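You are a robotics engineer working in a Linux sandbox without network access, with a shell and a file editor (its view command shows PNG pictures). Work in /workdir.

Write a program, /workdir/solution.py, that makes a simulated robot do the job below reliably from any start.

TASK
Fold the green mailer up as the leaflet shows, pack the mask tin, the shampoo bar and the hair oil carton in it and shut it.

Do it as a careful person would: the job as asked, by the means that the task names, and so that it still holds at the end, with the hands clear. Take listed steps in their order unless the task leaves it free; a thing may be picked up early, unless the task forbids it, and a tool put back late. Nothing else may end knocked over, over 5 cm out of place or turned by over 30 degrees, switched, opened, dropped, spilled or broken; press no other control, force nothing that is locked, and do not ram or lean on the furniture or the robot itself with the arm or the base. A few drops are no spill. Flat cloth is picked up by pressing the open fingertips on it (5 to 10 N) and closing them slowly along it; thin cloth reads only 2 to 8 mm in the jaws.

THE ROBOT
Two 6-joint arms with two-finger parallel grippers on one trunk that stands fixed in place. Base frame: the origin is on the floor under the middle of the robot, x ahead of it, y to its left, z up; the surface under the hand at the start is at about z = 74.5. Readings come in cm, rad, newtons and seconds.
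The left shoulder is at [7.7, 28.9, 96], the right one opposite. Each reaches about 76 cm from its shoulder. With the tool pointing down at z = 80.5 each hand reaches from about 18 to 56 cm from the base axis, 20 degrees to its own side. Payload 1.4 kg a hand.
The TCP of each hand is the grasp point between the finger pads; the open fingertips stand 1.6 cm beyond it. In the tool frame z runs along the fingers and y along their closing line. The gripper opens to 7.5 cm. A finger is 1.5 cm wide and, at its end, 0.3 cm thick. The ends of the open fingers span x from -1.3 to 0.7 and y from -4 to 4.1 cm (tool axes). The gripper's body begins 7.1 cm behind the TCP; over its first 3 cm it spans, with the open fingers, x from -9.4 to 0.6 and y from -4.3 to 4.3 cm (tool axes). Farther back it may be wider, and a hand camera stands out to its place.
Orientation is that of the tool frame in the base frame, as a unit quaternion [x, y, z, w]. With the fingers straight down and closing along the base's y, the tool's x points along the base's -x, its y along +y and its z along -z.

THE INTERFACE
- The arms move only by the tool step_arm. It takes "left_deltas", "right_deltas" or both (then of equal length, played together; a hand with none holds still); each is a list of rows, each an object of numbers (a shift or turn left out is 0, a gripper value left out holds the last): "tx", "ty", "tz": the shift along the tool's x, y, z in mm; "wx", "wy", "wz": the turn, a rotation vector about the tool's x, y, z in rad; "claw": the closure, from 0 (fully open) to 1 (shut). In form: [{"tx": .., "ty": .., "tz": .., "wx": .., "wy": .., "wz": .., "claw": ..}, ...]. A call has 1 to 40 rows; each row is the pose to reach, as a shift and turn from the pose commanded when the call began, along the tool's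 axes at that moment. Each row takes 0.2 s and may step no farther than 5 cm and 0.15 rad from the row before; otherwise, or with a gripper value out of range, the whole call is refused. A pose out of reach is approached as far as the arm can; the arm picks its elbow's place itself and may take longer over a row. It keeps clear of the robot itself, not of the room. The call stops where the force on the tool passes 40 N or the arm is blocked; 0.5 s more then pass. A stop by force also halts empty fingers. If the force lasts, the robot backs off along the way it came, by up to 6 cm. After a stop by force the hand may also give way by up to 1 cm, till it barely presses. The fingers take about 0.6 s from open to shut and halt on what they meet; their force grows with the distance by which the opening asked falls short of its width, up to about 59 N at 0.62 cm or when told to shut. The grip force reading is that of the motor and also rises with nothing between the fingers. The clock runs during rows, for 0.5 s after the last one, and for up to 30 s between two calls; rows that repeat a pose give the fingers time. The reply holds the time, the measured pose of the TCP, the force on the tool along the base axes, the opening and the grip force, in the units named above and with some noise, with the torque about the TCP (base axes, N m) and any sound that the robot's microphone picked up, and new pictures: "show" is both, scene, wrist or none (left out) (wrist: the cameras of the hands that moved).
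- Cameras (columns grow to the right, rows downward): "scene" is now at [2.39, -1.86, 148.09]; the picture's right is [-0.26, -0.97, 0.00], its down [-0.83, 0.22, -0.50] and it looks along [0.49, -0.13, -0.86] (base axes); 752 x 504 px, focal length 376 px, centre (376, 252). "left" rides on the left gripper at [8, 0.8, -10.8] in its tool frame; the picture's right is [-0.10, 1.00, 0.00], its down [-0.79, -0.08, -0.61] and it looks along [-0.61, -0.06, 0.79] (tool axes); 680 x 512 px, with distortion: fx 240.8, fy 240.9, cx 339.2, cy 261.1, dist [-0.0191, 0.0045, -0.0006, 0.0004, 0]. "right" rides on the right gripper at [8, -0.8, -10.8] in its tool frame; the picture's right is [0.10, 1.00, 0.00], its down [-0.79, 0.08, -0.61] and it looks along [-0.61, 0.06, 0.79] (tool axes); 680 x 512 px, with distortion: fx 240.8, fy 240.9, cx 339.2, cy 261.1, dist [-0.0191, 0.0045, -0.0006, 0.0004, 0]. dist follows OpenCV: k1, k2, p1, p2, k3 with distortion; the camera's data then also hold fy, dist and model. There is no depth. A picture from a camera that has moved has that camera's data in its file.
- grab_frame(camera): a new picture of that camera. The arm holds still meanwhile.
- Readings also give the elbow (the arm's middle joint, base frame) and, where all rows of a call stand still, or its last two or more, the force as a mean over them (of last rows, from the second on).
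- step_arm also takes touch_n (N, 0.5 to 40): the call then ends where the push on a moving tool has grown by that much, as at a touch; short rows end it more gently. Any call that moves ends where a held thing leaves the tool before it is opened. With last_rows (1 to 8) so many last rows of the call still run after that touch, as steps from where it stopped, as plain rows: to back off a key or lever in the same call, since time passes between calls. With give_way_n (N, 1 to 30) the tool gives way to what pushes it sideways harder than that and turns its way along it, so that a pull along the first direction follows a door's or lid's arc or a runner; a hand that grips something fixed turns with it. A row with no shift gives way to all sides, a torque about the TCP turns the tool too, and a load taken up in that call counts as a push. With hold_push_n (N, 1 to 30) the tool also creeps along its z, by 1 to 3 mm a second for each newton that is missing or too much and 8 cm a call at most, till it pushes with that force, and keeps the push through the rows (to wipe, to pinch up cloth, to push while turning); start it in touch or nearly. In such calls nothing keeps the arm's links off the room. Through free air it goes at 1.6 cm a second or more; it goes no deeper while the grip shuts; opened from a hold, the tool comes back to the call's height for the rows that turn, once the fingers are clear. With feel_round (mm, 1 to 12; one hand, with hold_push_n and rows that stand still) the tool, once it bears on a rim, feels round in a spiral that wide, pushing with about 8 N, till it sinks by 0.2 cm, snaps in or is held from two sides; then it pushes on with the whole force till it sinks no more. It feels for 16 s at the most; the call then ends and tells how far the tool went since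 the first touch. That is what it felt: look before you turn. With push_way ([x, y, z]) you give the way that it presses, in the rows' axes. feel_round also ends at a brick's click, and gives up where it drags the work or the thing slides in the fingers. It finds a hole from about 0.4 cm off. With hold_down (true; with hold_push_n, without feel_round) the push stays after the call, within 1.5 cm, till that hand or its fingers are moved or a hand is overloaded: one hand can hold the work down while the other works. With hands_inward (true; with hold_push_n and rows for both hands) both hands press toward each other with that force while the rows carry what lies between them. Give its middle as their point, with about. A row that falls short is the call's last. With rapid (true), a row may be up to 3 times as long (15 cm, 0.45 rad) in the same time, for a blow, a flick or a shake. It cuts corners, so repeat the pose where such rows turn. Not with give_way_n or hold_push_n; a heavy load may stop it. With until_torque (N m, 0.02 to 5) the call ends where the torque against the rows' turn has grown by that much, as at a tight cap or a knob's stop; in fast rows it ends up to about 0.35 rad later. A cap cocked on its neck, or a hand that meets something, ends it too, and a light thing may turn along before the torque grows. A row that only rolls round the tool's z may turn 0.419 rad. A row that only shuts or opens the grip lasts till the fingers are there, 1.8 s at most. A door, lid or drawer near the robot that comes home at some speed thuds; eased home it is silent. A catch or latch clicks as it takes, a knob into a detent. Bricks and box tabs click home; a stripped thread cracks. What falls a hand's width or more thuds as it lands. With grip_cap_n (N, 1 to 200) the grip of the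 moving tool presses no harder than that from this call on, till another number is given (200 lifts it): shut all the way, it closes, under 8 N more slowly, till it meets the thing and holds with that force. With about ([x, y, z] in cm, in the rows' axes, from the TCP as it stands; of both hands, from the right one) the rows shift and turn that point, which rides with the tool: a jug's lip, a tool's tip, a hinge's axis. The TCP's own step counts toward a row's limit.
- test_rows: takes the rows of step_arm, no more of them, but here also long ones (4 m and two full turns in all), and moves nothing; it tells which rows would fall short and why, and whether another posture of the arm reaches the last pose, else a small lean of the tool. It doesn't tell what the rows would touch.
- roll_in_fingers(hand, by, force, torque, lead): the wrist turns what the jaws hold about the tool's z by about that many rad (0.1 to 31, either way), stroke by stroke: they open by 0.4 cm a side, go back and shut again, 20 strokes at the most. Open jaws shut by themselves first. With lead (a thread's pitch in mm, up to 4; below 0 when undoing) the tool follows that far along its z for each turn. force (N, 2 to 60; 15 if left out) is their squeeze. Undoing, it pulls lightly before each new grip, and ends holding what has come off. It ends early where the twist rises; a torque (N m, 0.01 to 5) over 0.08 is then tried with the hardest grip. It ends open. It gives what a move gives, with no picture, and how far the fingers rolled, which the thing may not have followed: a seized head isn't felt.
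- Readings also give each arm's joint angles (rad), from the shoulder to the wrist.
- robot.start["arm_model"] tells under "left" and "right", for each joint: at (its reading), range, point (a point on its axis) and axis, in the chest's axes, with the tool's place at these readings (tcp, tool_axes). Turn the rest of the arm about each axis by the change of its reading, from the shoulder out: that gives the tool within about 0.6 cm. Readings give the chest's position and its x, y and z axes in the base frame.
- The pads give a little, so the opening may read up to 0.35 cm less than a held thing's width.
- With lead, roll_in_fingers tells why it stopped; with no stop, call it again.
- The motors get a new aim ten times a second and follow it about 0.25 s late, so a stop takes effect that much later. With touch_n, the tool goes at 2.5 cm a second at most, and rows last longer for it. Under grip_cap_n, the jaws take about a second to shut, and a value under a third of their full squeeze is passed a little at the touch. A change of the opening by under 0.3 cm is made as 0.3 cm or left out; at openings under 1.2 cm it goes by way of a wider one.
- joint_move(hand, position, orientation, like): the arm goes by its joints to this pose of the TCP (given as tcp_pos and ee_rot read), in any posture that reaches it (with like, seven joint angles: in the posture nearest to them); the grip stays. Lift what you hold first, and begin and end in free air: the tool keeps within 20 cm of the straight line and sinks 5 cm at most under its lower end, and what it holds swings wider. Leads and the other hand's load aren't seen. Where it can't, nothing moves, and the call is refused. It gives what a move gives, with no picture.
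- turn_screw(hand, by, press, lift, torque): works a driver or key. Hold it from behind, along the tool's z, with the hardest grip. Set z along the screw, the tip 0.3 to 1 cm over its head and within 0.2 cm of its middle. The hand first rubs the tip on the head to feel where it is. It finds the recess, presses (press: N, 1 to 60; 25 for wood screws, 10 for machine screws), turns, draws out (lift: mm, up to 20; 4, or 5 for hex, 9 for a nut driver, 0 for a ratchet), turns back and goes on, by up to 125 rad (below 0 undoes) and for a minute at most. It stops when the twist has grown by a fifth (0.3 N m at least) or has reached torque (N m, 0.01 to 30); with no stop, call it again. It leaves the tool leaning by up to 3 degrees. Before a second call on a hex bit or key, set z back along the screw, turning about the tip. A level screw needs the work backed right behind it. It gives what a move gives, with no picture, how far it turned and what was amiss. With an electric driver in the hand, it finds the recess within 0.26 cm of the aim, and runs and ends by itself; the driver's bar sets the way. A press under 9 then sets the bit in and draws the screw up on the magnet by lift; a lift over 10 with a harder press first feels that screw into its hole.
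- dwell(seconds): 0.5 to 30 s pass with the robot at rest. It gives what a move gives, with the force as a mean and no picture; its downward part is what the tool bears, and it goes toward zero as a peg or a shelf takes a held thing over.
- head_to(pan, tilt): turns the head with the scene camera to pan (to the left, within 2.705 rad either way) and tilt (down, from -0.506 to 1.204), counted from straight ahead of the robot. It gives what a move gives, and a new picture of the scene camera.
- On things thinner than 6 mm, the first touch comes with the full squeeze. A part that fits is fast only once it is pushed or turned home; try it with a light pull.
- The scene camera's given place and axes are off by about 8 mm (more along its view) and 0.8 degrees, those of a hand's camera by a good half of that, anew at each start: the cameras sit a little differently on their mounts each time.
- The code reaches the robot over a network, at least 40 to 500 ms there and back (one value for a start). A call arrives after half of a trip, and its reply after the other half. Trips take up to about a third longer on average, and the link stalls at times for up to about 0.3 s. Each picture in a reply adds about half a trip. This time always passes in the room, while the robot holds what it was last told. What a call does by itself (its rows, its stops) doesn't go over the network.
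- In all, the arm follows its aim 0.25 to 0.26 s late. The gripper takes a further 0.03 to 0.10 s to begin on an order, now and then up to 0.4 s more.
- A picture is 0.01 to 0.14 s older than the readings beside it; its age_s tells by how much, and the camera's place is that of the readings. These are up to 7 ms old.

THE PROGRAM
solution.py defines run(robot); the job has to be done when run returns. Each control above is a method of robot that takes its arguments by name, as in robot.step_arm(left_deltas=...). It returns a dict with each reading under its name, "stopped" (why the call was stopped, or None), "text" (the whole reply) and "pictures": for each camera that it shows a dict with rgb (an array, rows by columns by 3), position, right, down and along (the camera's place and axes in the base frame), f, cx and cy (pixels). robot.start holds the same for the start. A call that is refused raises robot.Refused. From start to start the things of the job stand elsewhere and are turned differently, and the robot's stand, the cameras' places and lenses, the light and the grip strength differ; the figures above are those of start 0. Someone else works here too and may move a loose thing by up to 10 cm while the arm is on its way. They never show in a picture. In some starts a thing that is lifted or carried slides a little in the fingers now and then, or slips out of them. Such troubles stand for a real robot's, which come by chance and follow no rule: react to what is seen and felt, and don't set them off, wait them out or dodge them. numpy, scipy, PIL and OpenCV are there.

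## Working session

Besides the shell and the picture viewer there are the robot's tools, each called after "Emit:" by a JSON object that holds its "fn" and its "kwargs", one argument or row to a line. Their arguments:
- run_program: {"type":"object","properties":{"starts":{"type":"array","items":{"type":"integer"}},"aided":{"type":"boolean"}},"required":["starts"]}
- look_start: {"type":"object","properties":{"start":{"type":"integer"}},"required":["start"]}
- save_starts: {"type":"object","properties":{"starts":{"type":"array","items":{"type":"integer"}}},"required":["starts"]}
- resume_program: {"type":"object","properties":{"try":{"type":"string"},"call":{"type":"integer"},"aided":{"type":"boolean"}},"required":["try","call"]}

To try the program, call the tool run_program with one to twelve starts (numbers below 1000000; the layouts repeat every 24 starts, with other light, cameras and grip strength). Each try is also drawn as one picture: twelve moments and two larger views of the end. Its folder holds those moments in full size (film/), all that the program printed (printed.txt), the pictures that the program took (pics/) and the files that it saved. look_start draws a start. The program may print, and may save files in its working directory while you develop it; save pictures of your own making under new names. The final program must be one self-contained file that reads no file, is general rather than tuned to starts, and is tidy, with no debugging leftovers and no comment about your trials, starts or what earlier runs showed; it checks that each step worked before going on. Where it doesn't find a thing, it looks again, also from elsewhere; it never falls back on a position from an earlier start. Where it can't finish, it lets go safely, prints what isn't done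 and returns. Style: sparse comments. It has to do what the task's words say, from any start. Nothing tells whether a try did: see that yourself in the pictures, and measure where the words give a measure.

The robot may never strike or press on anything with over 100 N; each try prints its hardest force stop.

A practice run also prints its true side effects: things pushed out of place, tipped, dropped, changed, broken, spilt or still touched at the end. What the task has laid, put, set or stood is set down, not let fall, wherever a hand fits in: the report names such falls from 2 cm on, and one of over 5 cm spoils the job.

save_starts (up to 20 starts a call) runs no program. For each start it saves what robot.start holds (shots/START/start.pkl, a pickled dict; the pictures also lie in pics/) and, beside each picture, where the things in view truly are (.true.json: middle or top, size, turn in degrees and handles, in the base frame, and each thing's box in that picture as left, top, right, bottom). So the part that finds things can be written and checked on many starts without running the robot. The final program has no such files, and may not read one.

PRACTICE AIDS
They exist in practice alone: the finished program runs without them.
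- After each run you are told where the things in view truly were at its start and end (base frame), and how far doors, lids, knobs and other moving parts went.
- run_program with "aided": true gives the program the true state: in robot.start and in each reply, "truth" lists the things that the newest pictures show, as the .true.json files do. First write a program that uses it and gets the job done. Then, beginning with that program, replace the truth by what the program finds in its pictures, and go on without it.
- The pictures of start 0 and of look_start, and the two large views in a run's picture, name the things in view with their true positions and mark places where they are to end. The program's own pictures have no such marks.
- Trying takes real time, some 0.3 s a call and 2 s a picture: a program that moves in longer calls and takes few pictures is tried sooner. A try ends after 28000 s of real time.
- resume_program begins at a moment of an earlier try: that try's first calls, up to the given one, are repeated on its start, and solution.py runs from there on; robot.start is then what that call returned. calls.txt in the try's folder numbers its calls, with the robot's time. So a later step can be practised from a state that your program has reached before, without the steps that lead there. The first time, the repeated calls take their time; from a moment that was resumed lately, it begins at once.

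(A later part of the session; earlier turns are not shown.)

View /workdir/tmp/m.png

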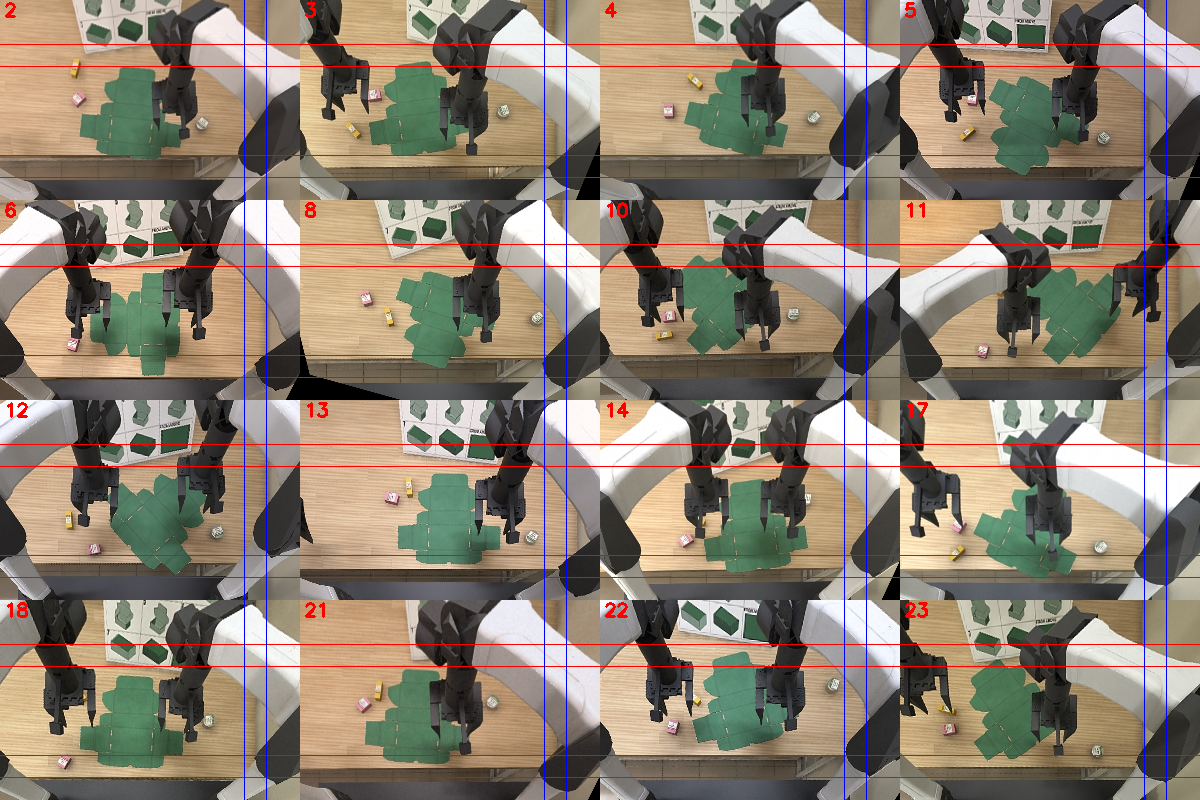

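```bash
cd /workdir && cat > tmp/mk_tables.py <<'E'
import pickle
T={0:(25,78.5,-59.5),1:(20,72,-49.5),7:(25,74,-54.5),9:(25,74.5,-59.5),15:(35,88.5,-49.5),16:(20,71,-49.5),19:(30,84.5,-65),20:(20,74,-59.5),
2:(30,77,-55),3:(25,81,-50),4:(30,78,-55),5:(25,76,-50),6:(20,70,-55),8:(28,75,-60),10:(30,80,-50),11:(25,76,-65),12:(26,70,-60),13:(25,71,-60),14:(23,71,-55),17:(20,71,-55),18:(20,69,-50),21:(25,73,-50),22:(25,77,-55),23:(25,77,-55)}
pickle.dump(T,open('tmp/tables.pkl','wb'))
E
python3 tmp/mk_tables.py; ls; wc -l dev/*.py; cat dry; cat mk.sh
```

```text
bak
dev
dry
lg
mk.sh
pics
runs
shots
solution.py
start0
tmp
  209 dev/a_base.py
   82 dev/b_mailer.py
  171 dev/b_view.py
  265 dev/c_arms.py
  110 dev/d_calib.py
    4 dev/e1.py
   75 dev/e_arrange.py
  338 dev/f_fold.py
  228 dev/g_items.py
   78 dev/h_lid.py
  120 dev/j_job.py
   17 dev/lib.py
   15 dev/mont.py
    9 dev/off.py
  130 dev/x_dev.py
 1851 total
#!/usr/bin/env python3
# dry-runs the job's steps on the layouts given, against a stand-in robot that just follows its rows
import os, sys, pickle, json, glob, time
os.chdir('/workdir/tmp')
exec(compile(open('/workdir/solution.py').read(), '/workdir/solution.py', 'exec'))
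class Fake:
    def __init__(s):
        s.start = s.r = dict(pickle.load(open('/workdir/shots/6/start.pkl', 'rb'))); s.w = {h: 7.5 for h in HANDS}; s.calls = 0
    def step_arm(s, **k):
        s.calls += 1
        for h in HANDS:
            if h + '_deltas' in k:
                last = np.zeros(6)
                for row in k[h + '_deltas']:
                    v = np.array([row[c] for c in ('tx', 'ty', 'tz', 'wx', 'wy', 'wz')])
                    assert np.linalg.norm(v[:3] - last[:3]) <= 50 and (Rot.from_rotvec(v[3:]) * Rot.from_rotvec(last[3:]).inv()).magnitude() <= 0.15, 'row too long'
                    last = v
                s.put(h, read_pose(s.r, h) @ small(np.r_[v[:3] / 10, np.degrees(v[3:])]))
                s.r[h + '_width'] = max(7.5 * (1 - row['claw']), HOLD[0])
        s.r['t'] += 0.5 + 0.2 * len(next(v for v in k.values() if isinstance(v, list)))
        s.r['stopped'] = None
        return s.r
    def put(s, h, T): s.r[h + '_tcp_pos'], s.r[h + '_ee_rot'] = T[:3, 3], Rot.from_matrix(T[:3, :3]).as_quat()
    def dwell(s, **k): return s.r
    def grab_frame(s, **k): return s.r
HOLD = [0.23]
def observe(rig, box, *a, **k): return box
def confirm(*a, **k): pass
def confirm_thing(rig, hand, thing): HOLD[0] = thing.size[0]; return np.eye(4)
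def checkpoint(*a): HOLD[0] = 0.23
truth = held = report = confirm
Rig.settle = Job.find_things = confirm
_lock = lock_side
def lock_side(rig, box, s):
    try: _lock(rig, box, s)
    except Trouble as t:
        if 'click' not in str(t): raise
    return box.folded({(name, s): 90 for name in ('outer', 'top', 'inner', 'front ear', 'back ear')})
def log(*a):
    if a[0] in ('TROUBLE', 'aside') or VERBOSE: print('    ', *a)
VERBOSE = 'v' in sys.argv
steps = [Job.lay_straight] if 's' in sys.argv else [Job.lay_straight, Job.fold_tray, Job.pack, Job.shut]
TABLES = pickle.load(open('/workdir/tmp/tables.pkl', 'rb'))
for n in [int(a) for a in sys.argv[1:] if a.isdigit()] or [1]:
    d = {}
    for f in glob.glob(f'/workdir/shots/{n}/pics/*.true.json'):
        j = json.load(open(f)); d.update({t['name']: t for t in (j if isinstance(j, list) else j['things'])})
    R = Fake()
    for h in HANDS: R.put(h, aside(h).T)
    job = Job(R); t0 = time.time()
    job.box = Mailer(lying(*d['green mailer']['centre'][:2], d['green mailer']['yaw']))
    for th in job.things: th.T = lying(*d[th.name]['centre'][:2], d[th.name]['yaw'], -0.15)
    tb = job.rig.table = Table.__new__(Table)
    tb.front, tb.back, tb.right = TABLES[n]; tb.left = 69
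    tb.leaflet = np.array([(tb.back, y, TABLE + z) for y in np.arange(-25, 25, 1.5) for z in np.arange(0, 30, 2.5)])
    try:
        for step in steps: step(job)
        print(n, 'dry ok', round(R.r['t']), 's', R.calls, 'calls', round(time.time() - t0), 'cpu')
    except Trouble as t: print(n, 'FAILED', t)
#!/bin/sh
cd /workdir; cat dev/[a-w]_*.py dev/x_dev.py dev/$1.py > solution.py
```

```bash
cd /workdir && cat dev/a_base.py dev/b_mailer.py
```

```text
import re
from functools import cached_property
from itertools import product

import numpy as np
import cv2
from scipy.ndimage import gaussian_filter1d, map_coordinates
from scipy.spatial import cKDTree
from scipy.spatial.transform import Rotation as Rot

# Lengths are in cm and angles in degrees, except for joint angles (rad).
HANDS = ('left', 'right')
SIDE = {'left': 1, 'right': -1}
OTHER = {'left': 'right', 'right': 'left'}
EX, EY, EZ = np.eye(3)
DOWN = np.diag([-1.0, 1.0, -1.0])
TABLE = 74.5
TIP = 1.65


class Trouble(Exception):
    """A step cannot go on."""


class Moved(Trouble):
    """What a hand was about to touch is no longer where it was seen."""


def unit(v):
    return np.asarray(v, float) / np.linalg.norm(v)


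def sind(deg):
    return np.sin(np.radians(deg))


def cosd(deg):
    return np.cos(np.radians(deg))


def rot(axis, deg):
    return cv2.Rodrigues(unit(axis) * np.radians(deg))[0]


def rotvec(R):
    return Rot.from_matrix(R).as_rotvec()


def pose(p, R=None):
    T = np.eye(4)
    T[:3, 3] = p
    if R is not None:
        T[:3, :3] = R
    return T


def small(x):
    return pose(x[:3], cv2.Rodrigues(np.radians(np.asarray(x[3:6], float)))[0])


def inv(T):
    return pose(-T[:3, :3].T @ T[:3, 3], T[:3, :3].T)


def apply(T, pts):
    return np.asarray(pts, float) @ T[:3, :3].T + T[:3, 3]


def gap(A, B):
    return np.linalg.norm(A[:3, 3] - B[:3, 3]), np.degrees(np.linalg.norm(rotvec(A[:3, :3].T @ B[:3, :3])))


def blend(A, B, s):
    w = rotvec(A[:3, :3].T @ B[:3, :3])
    return pose(A[:3, 3] + s * (B[:3, 3] - A[:3, 3]), A[:3, :3] @ cv2.Rodrigues(s * w)[0])


def shifted(T, d):
    return pose(T[:3, 3] + d, T[:3, :3])


def heading(T):
    return np.degrees(np.arctan2(T[1, 0], T[0, 0]))


def wrap(deg):
    return (deg + 180) % 360 - 180


# ---------------------------------------------------------------- kinematics

LIMITS = np.array([[-2.58, 3.01], [-1.53, 2.05], [0.035, 3.05], [-1.535, 1.535], [0.035, 3.1], [-2.059, 2.059]])
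STIFFNESS = np.array([80, 80, 80, 10, 10, 10.0])
FRICTION = np.radians([0.16, 0.37, 0.24, 0.29, 0.32, 0.21])
UPPER, FORE, FORE_BEND = 26.4, np.hypot(24.5, 6.0), np.arctan2(6.0, 24.5)


def joints(hand, T):
    """Joint angles for a tool pose, and the room to the nearest limit (rad; below 0 it is out of reach)."""
    s = SIDE[hand]
    w = apply(T, [-4.4, 0, -16.63]) - [6, 30 * s, 96]
    a = np.arctan2(w[1], w[0])
    R = rot(EZ, -np.degrees(a)) @ T[:3, :3]
    z = R[:, 2]
    yaw, pitch = np.arcsin(np.clip(z[1], -1, 1)), np.arctan2(-z[2], z[0])
    r, h = np.hypot(w[0], w[1]) - 2 - 7.4 * np.cos(pitch), w[2] + 7.4 * np.sin(pitch)
    d = np.hypot(r, h)
    bend = np.arccos(np.clip((d * d - UPPER ** 2 - FORE ** 2) / (2 * UPPER * FORE), -1, 1))
    q2 = np.arctan2(r, h) - np.arctan2(FORE * np.sin(bend), UPPER + FORE * np.cos(bend))
    q3 = bend + FORE_BEND
    y = (rot(EY, np.degrees(pitch)) @ rot(EZ, np.degrees(yaw))).T @ R[:, 1]
    q = np.array([-s * a, q2, q3, pitch - q2 - q3 + np.pi / 2, np.pi / 2 + s * yaw, -s * np.arctan2(y[2], y[1])])
    return q, min((q - LIMITS[:, 0]).min(), (LIMITS[:, 1] - q).min(), (UPPER + FORE - 0.5 - d) / 10)


def chain(hand, q):
    """The tool's pose for joint angles (or a stack of them), with a point on each joint and its axis."""
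    s = SIDE[hand]
    spots = np.array([[6, 0, 96], [8, 0, 96], [8, 0, 122.4], [32.5, 0, 128.4], [39.9, 0, 128.4], [39.9, 0, 128.4]]) + [0, 30 * s, 0]
    T, points, axes = np.tile(np.eye(4), q.shape[:-1] + (1, 1)), [], []
    for p, a, angle in zip(spots, (-s * EZ, EY, EY, EY, s * EZ, -s * EX), (q - np.array([0, 0, 1, 0, 1, 0]) * np.pi / 2).T):
        points.append(T[..., :3, :3] @ p + T[..., :3, 3])
        axes.append(T[..., :3, :3] @ a)
        K = np.array([[0, -a[2], a[1], 0], [a[2], 0, -a[0], 0], [-a[1], a[0], 0, 0], [0, 0, 0, 0]])
        K[:3, 3] = -K[:3, :3] @ p
        T = T @ (np.eye(4) + np.multiply.outer(np.sin(angle), K) + np.multiply.outer(1 - np.cos(angle), K @ K))
    return T @ pose([56.53, 30 * s, 124], np.column_stack([-EZ, EY, EX])), np.array(points), np.array(axes)


def weight_torques(hand, q):
    T, p, axes = chain(hand, q)
    centres = np.array([p[0], (p[1] + p[2]) / 2, (p[2] + p[3]) / 2, (p[3] + p[4]) / 2, p[4], apply(T, [-3.5, 0, -10])])
    kg = np.array([0, 1.4, 1.0, 0.45, 0.4, 0.7])
    return np.array([np.cross(kg[i:] @ (centres[i:] - p[i]), -0.0981 * EZ) @ axes[i] for i in range(6)])


def capsules(hand, T, width):
    _, p, axes = chain(hand, joints(hand, T)[0])
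    up, w, camera = axes[4] * SIDE[hand], width / 2, [8, 0.8 * SIDE[hand], -10.8]
    in_tool = [([-4.4, 0, -10], [-4.4, 0, -17], 3.3), (camera, camera, 2.2), (camera, [-2, 0, -12.3], 0.8),
               ([-8, -3, -8], [-8, 3, -8], 1.6), ([-0.8, -3, -8], [-0.8, 3, -8], 1.6)]
    for s in (1, -1):
        in_tool += [([-8, 3 * s, -8], [-0.8, 3 * s, -8], 1.6), ([-8, s * (w + 1.4), -5.8], [-0.8, s * (w + 1.4), -5], 1.5),
                    ([0, s * w, 1.2], [-0.5, s * (w + 1.2), -4], 0.7), ([-0.3, s * w, 1], [-5, s * (w + 1.2), -4], 0.7)]
    parts = [(*apply(T, [a, b]), r) for a, b, r in in_tool]
    parts += [(p[4], p[4] + 7 * up, 3.8), (p[3] - 1.5 * axes[3], p[3] + 1.5 * axes[3], 4), (p[2], p[3], 4)]
    return [np.array(column) for column in zip(*parts)]


def arm_gap(one, two):
    """The least distance between two sets of capsules."""
    a, u, b, v = one[0][:, None], (one[1] - one[0])[:, None], two[0][None], (two[1] - two[0])[None]
    uu, vv, uv = (u * u).sum(-1) + 1e-9, (v * v).sum(-1) + 1e-9, (u * v).sum(-1)
    ur, vr = (u * (a - b)).sum(-1), (v * (a - b)).sum(-1)
    s = np.clip((uv * vr - ur * vv) / (uu * vv - uv * uv + 1e-9), 0, 1)
    t = np.clip((uv * s + vr) / vv, 0, 1)
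    s = np.clip((uv * t - ur) / uu, 0, 1)
    return (np.linalg.norm(a - b + u * s[..., None] - v * t[..., None], axis=-1) - one[2][:, None] - two[2][None]).min()


def gripper_gaps(T, width, points):
    """The distance of each point from a gripper's wedge-shaped fingers and its body."""
    x, y, z = apply(inv(T), points).T
    side = np.abs(y) - width / 2
    ramp = z - np.interp(x, [-9.4, -8, -6, -4, -2, -0.55], [-5.1, -4.8, -3.7, -2, 0, TIP])
    flare = side - np.interp(z, [-4, -2, 0, TIP], [2.7, 1.5, 0.6, 0.2])
    fingers = np.max([z - TIP, -7.1 - z, x - 0.55, -9.4 - x, 0.7 * ramp, -side, 0.9 * flare], axis=0)
    return np.minimum(fingers, np.max([z + 7.1, -10.1 - z, x - 0.6, -9.4 - x, np.abs(y) - 4.3], axis=0))


def point_gaps(T, width, parts, points):
    a, b, r = (column[[0, 1, 2, -3, -2, -1]] for column in parts)
    u, d = b - a, points[:, None] - a
    s = np.clip((d * u).sum(-1) / ((u * u).sum(-1) + 1e-9), 0, 1)
    return np.minimum(gripper_gaps(T, width, points), (np.linalg.norm(d - s[..., None] * u, axis=-1) - r).min(1))


def slab_gap(parts):
    """The least distance of the capsules from the robot's own top plate."""
    P = np.linspace(parts[0], parts[1], 5)
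    return (np.hypot(np.maximum(P[..., 0] - 14.5, 0), np.maximum(P[..., 2] - 89.3, 0)) - parts[2]).min()


def lowest(parts):
    return (np.minimum(parts[0][:, 2], parts[1][:, 2]) - parts[2]).min()


def read_pose(reply, hand):
    return pose(reply[hand + '_tcp_pos'], Rot.from_quat(reply[hand + '_ee_rot']).as_matrix())


class Calibration:
    """What lies between readings and truth: joint offsets, sag under load, and the seats of camera and shoulder."""
    PRIOR = np.r_[np.zeros(6), 0, 0.03, 0.06, 0.4, 0.4, 0.1, np.zeros(12)]
    SPREAD = np.r_[1, 1, 1, 3, 3, 3, 0.01, 0.04, 0.05, 0.15, 0.15, 0.05, [0.35] * 3, [0.3] * 3, 0.15, 0.15, 0.15, 0.7, 0.7, 0.01]

    def __init__(self, hand):
        self.hand, self.x, self.frame = hand, self.PRIOR.copy(), np.eye(4)

    def slip(self, torques, slack):
        play = 0.1 * np.tanh(torques / 0.05 - 1.5 * slack / FRICTION)
        return np.radians(self.x[:6] + self.x[6:12] * torques + play)

    def seat(self):
        return small(self.x[12:18])

    def stand(self):
        shoulder = pose([6, 30 * SIDE[self.hand], 96])
        return self.frame @ shoulder @ small(self.x[18:]) @ inv(shoulder)


# ---------------------------------------------------------------- the mailer
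# Its frame: origin in the middle of the base panel's board, x to its right end, y to the lid, z up.

HALF_BOARD = 0.15


def lying(x, y, yaw, z=0.0):
    return pose([x, y, TABLE + HALF_BOARD + z], rot(EZ, yaw))


def both_halves(half):
    return half + [(-x, y) for x, y in half[::-1]]


def panel_table():
    """For each panel of the flat blank: its parent, a point on its crease, the way out from that, and its outline."""
    table = {
        'base': (None, (0, 0), EX, both_halves([(9.82, -5.65), (9.82, 5.65)])),
        'front': ('base', (0, -5.65), -EY, both_halves([(0.01, -11.05), (0.9, -11.95), (9.5, -11.95), (9.5, -5.65)])),
        'back': ('base', (0, 5.65), EY, both_halves([(9.5, 5.65), (9.5, 11.96)])),
        'lid': ('back', (0, 11.96), EY, both_halves([(8.7, 11.96), (8.7, 22.9)])),
        'tuck': ('lid', (0, 22.9), EY, both_halves([(8.28, 22.9), (8.28, 26.47), (8.11, 27.33), (7.62, 28.06), (6.89, 28.55), (6.03, 28.72)]))}
    ear = [(9.5, 6.0), (14.77, 6.0), (14.77, 10.2), (12.14, 11.68), (9.5, 11.68)]
    for s in (1, -1):
        for name, parent, outline in (
                ('front ear', 'front', [(x, -y) for x, y in ear[::-1]]), ('back ear', 'back', ear),
                ('outer', 'base', [(9.82, -5.82), (16.13, -5.82), (16.13, 5.82), (9.82, 5.82)]),
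                ('top', ('outer', s), [(16.13, -5.6), (16.82, -5.4), (16.82, 5.4), (16.13, 5.6)]),
                ('inner', ('top', s), [(16.82, -5.39), (23, -5.1), (23, 5.1), (16.82, 5.39)]),
                ('wing', 'lid', [(8.7, 12.1), (10, 12.55), (11, 13.11), (12, 13.99), (13, 15.18), (14.14, 16.91), (14.14, 20.46), (8.7, 22.39)])):
            table[name, s] = parent, (s * outline[0][0], 0), s * EX, [(s * x, y) for x, y in outline[::s]]
    return {name: (parent, np.r_[spot, 0], out, np.c_[outline, np.zeros(len(outline))]) for name, (parent, spot, out, outline) in table.items()}


def along_outline(outline, spacing):
    """Points along a closed outline, and the way that it runs at each."""
    points, ways = [], []
    for a, b in zip(outline, np.roll(outline, -1, axis=0)):
        n = int(np.ceil(np.linalg.norm(b - a) / spacing))
        points += list(a + (np.arange(n)[:, None] + 0.5) / n * (b - a))
        ways += [unit(b - a)] * n
    return np.array(points), np.array(ways)


def covering(outline):
    grid = np.mgrid[-23:23:1.2, -12:29:1.2].reshape(2, -1).T
    inside = [cv2.pointPolygonTest(outline[:, :2].astype(np.float32), p, False) > 0 for p in grid.tolist()]
    return np.r_[outline, along_outline(outline, 0.6)[0], np.c_[grid, np.zeros(len(grid))][inside]]


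PANELS = panel_table()
COVER = {name: covering(panel[3]) for name, panel in PANELS.items()}


class Mailer:
    """The mailer's pose M and the angle by which each panel is folded against its parent."""

    def __init__(self, M, angle=()):
        self.M, self.angle = M, {**dict.fromkeys(PANELS, 0.0), **dict(angle)}

    def folded(self, changes):
        return Mailer(self.M, {**self.angle, **changes})

    def frames(self):
        """What takes each panel from the flat blank to where it is, in the mailer's frame."""
        out = {None: np.eye(4)}
        for name, (parent, spot, way, _) in PANELS.items():
            R = rot((way[1], -way[0], 0), self.angle[name])
            out[name] = out[parent] @ pose(spot - R @ spot, R)
        return out

    def point(self, name, x, y, z=0.0):
        return apply(self.frames()[name], (x, y, z))

    def normal(self, name):
        return self.frames()[name][:3, 2]

    def cloud(self, names=PANELS):
        frames = self.frames()
        return np.vstack([apply(self.M @ frames[name], COVER[name]) for name in names])
```

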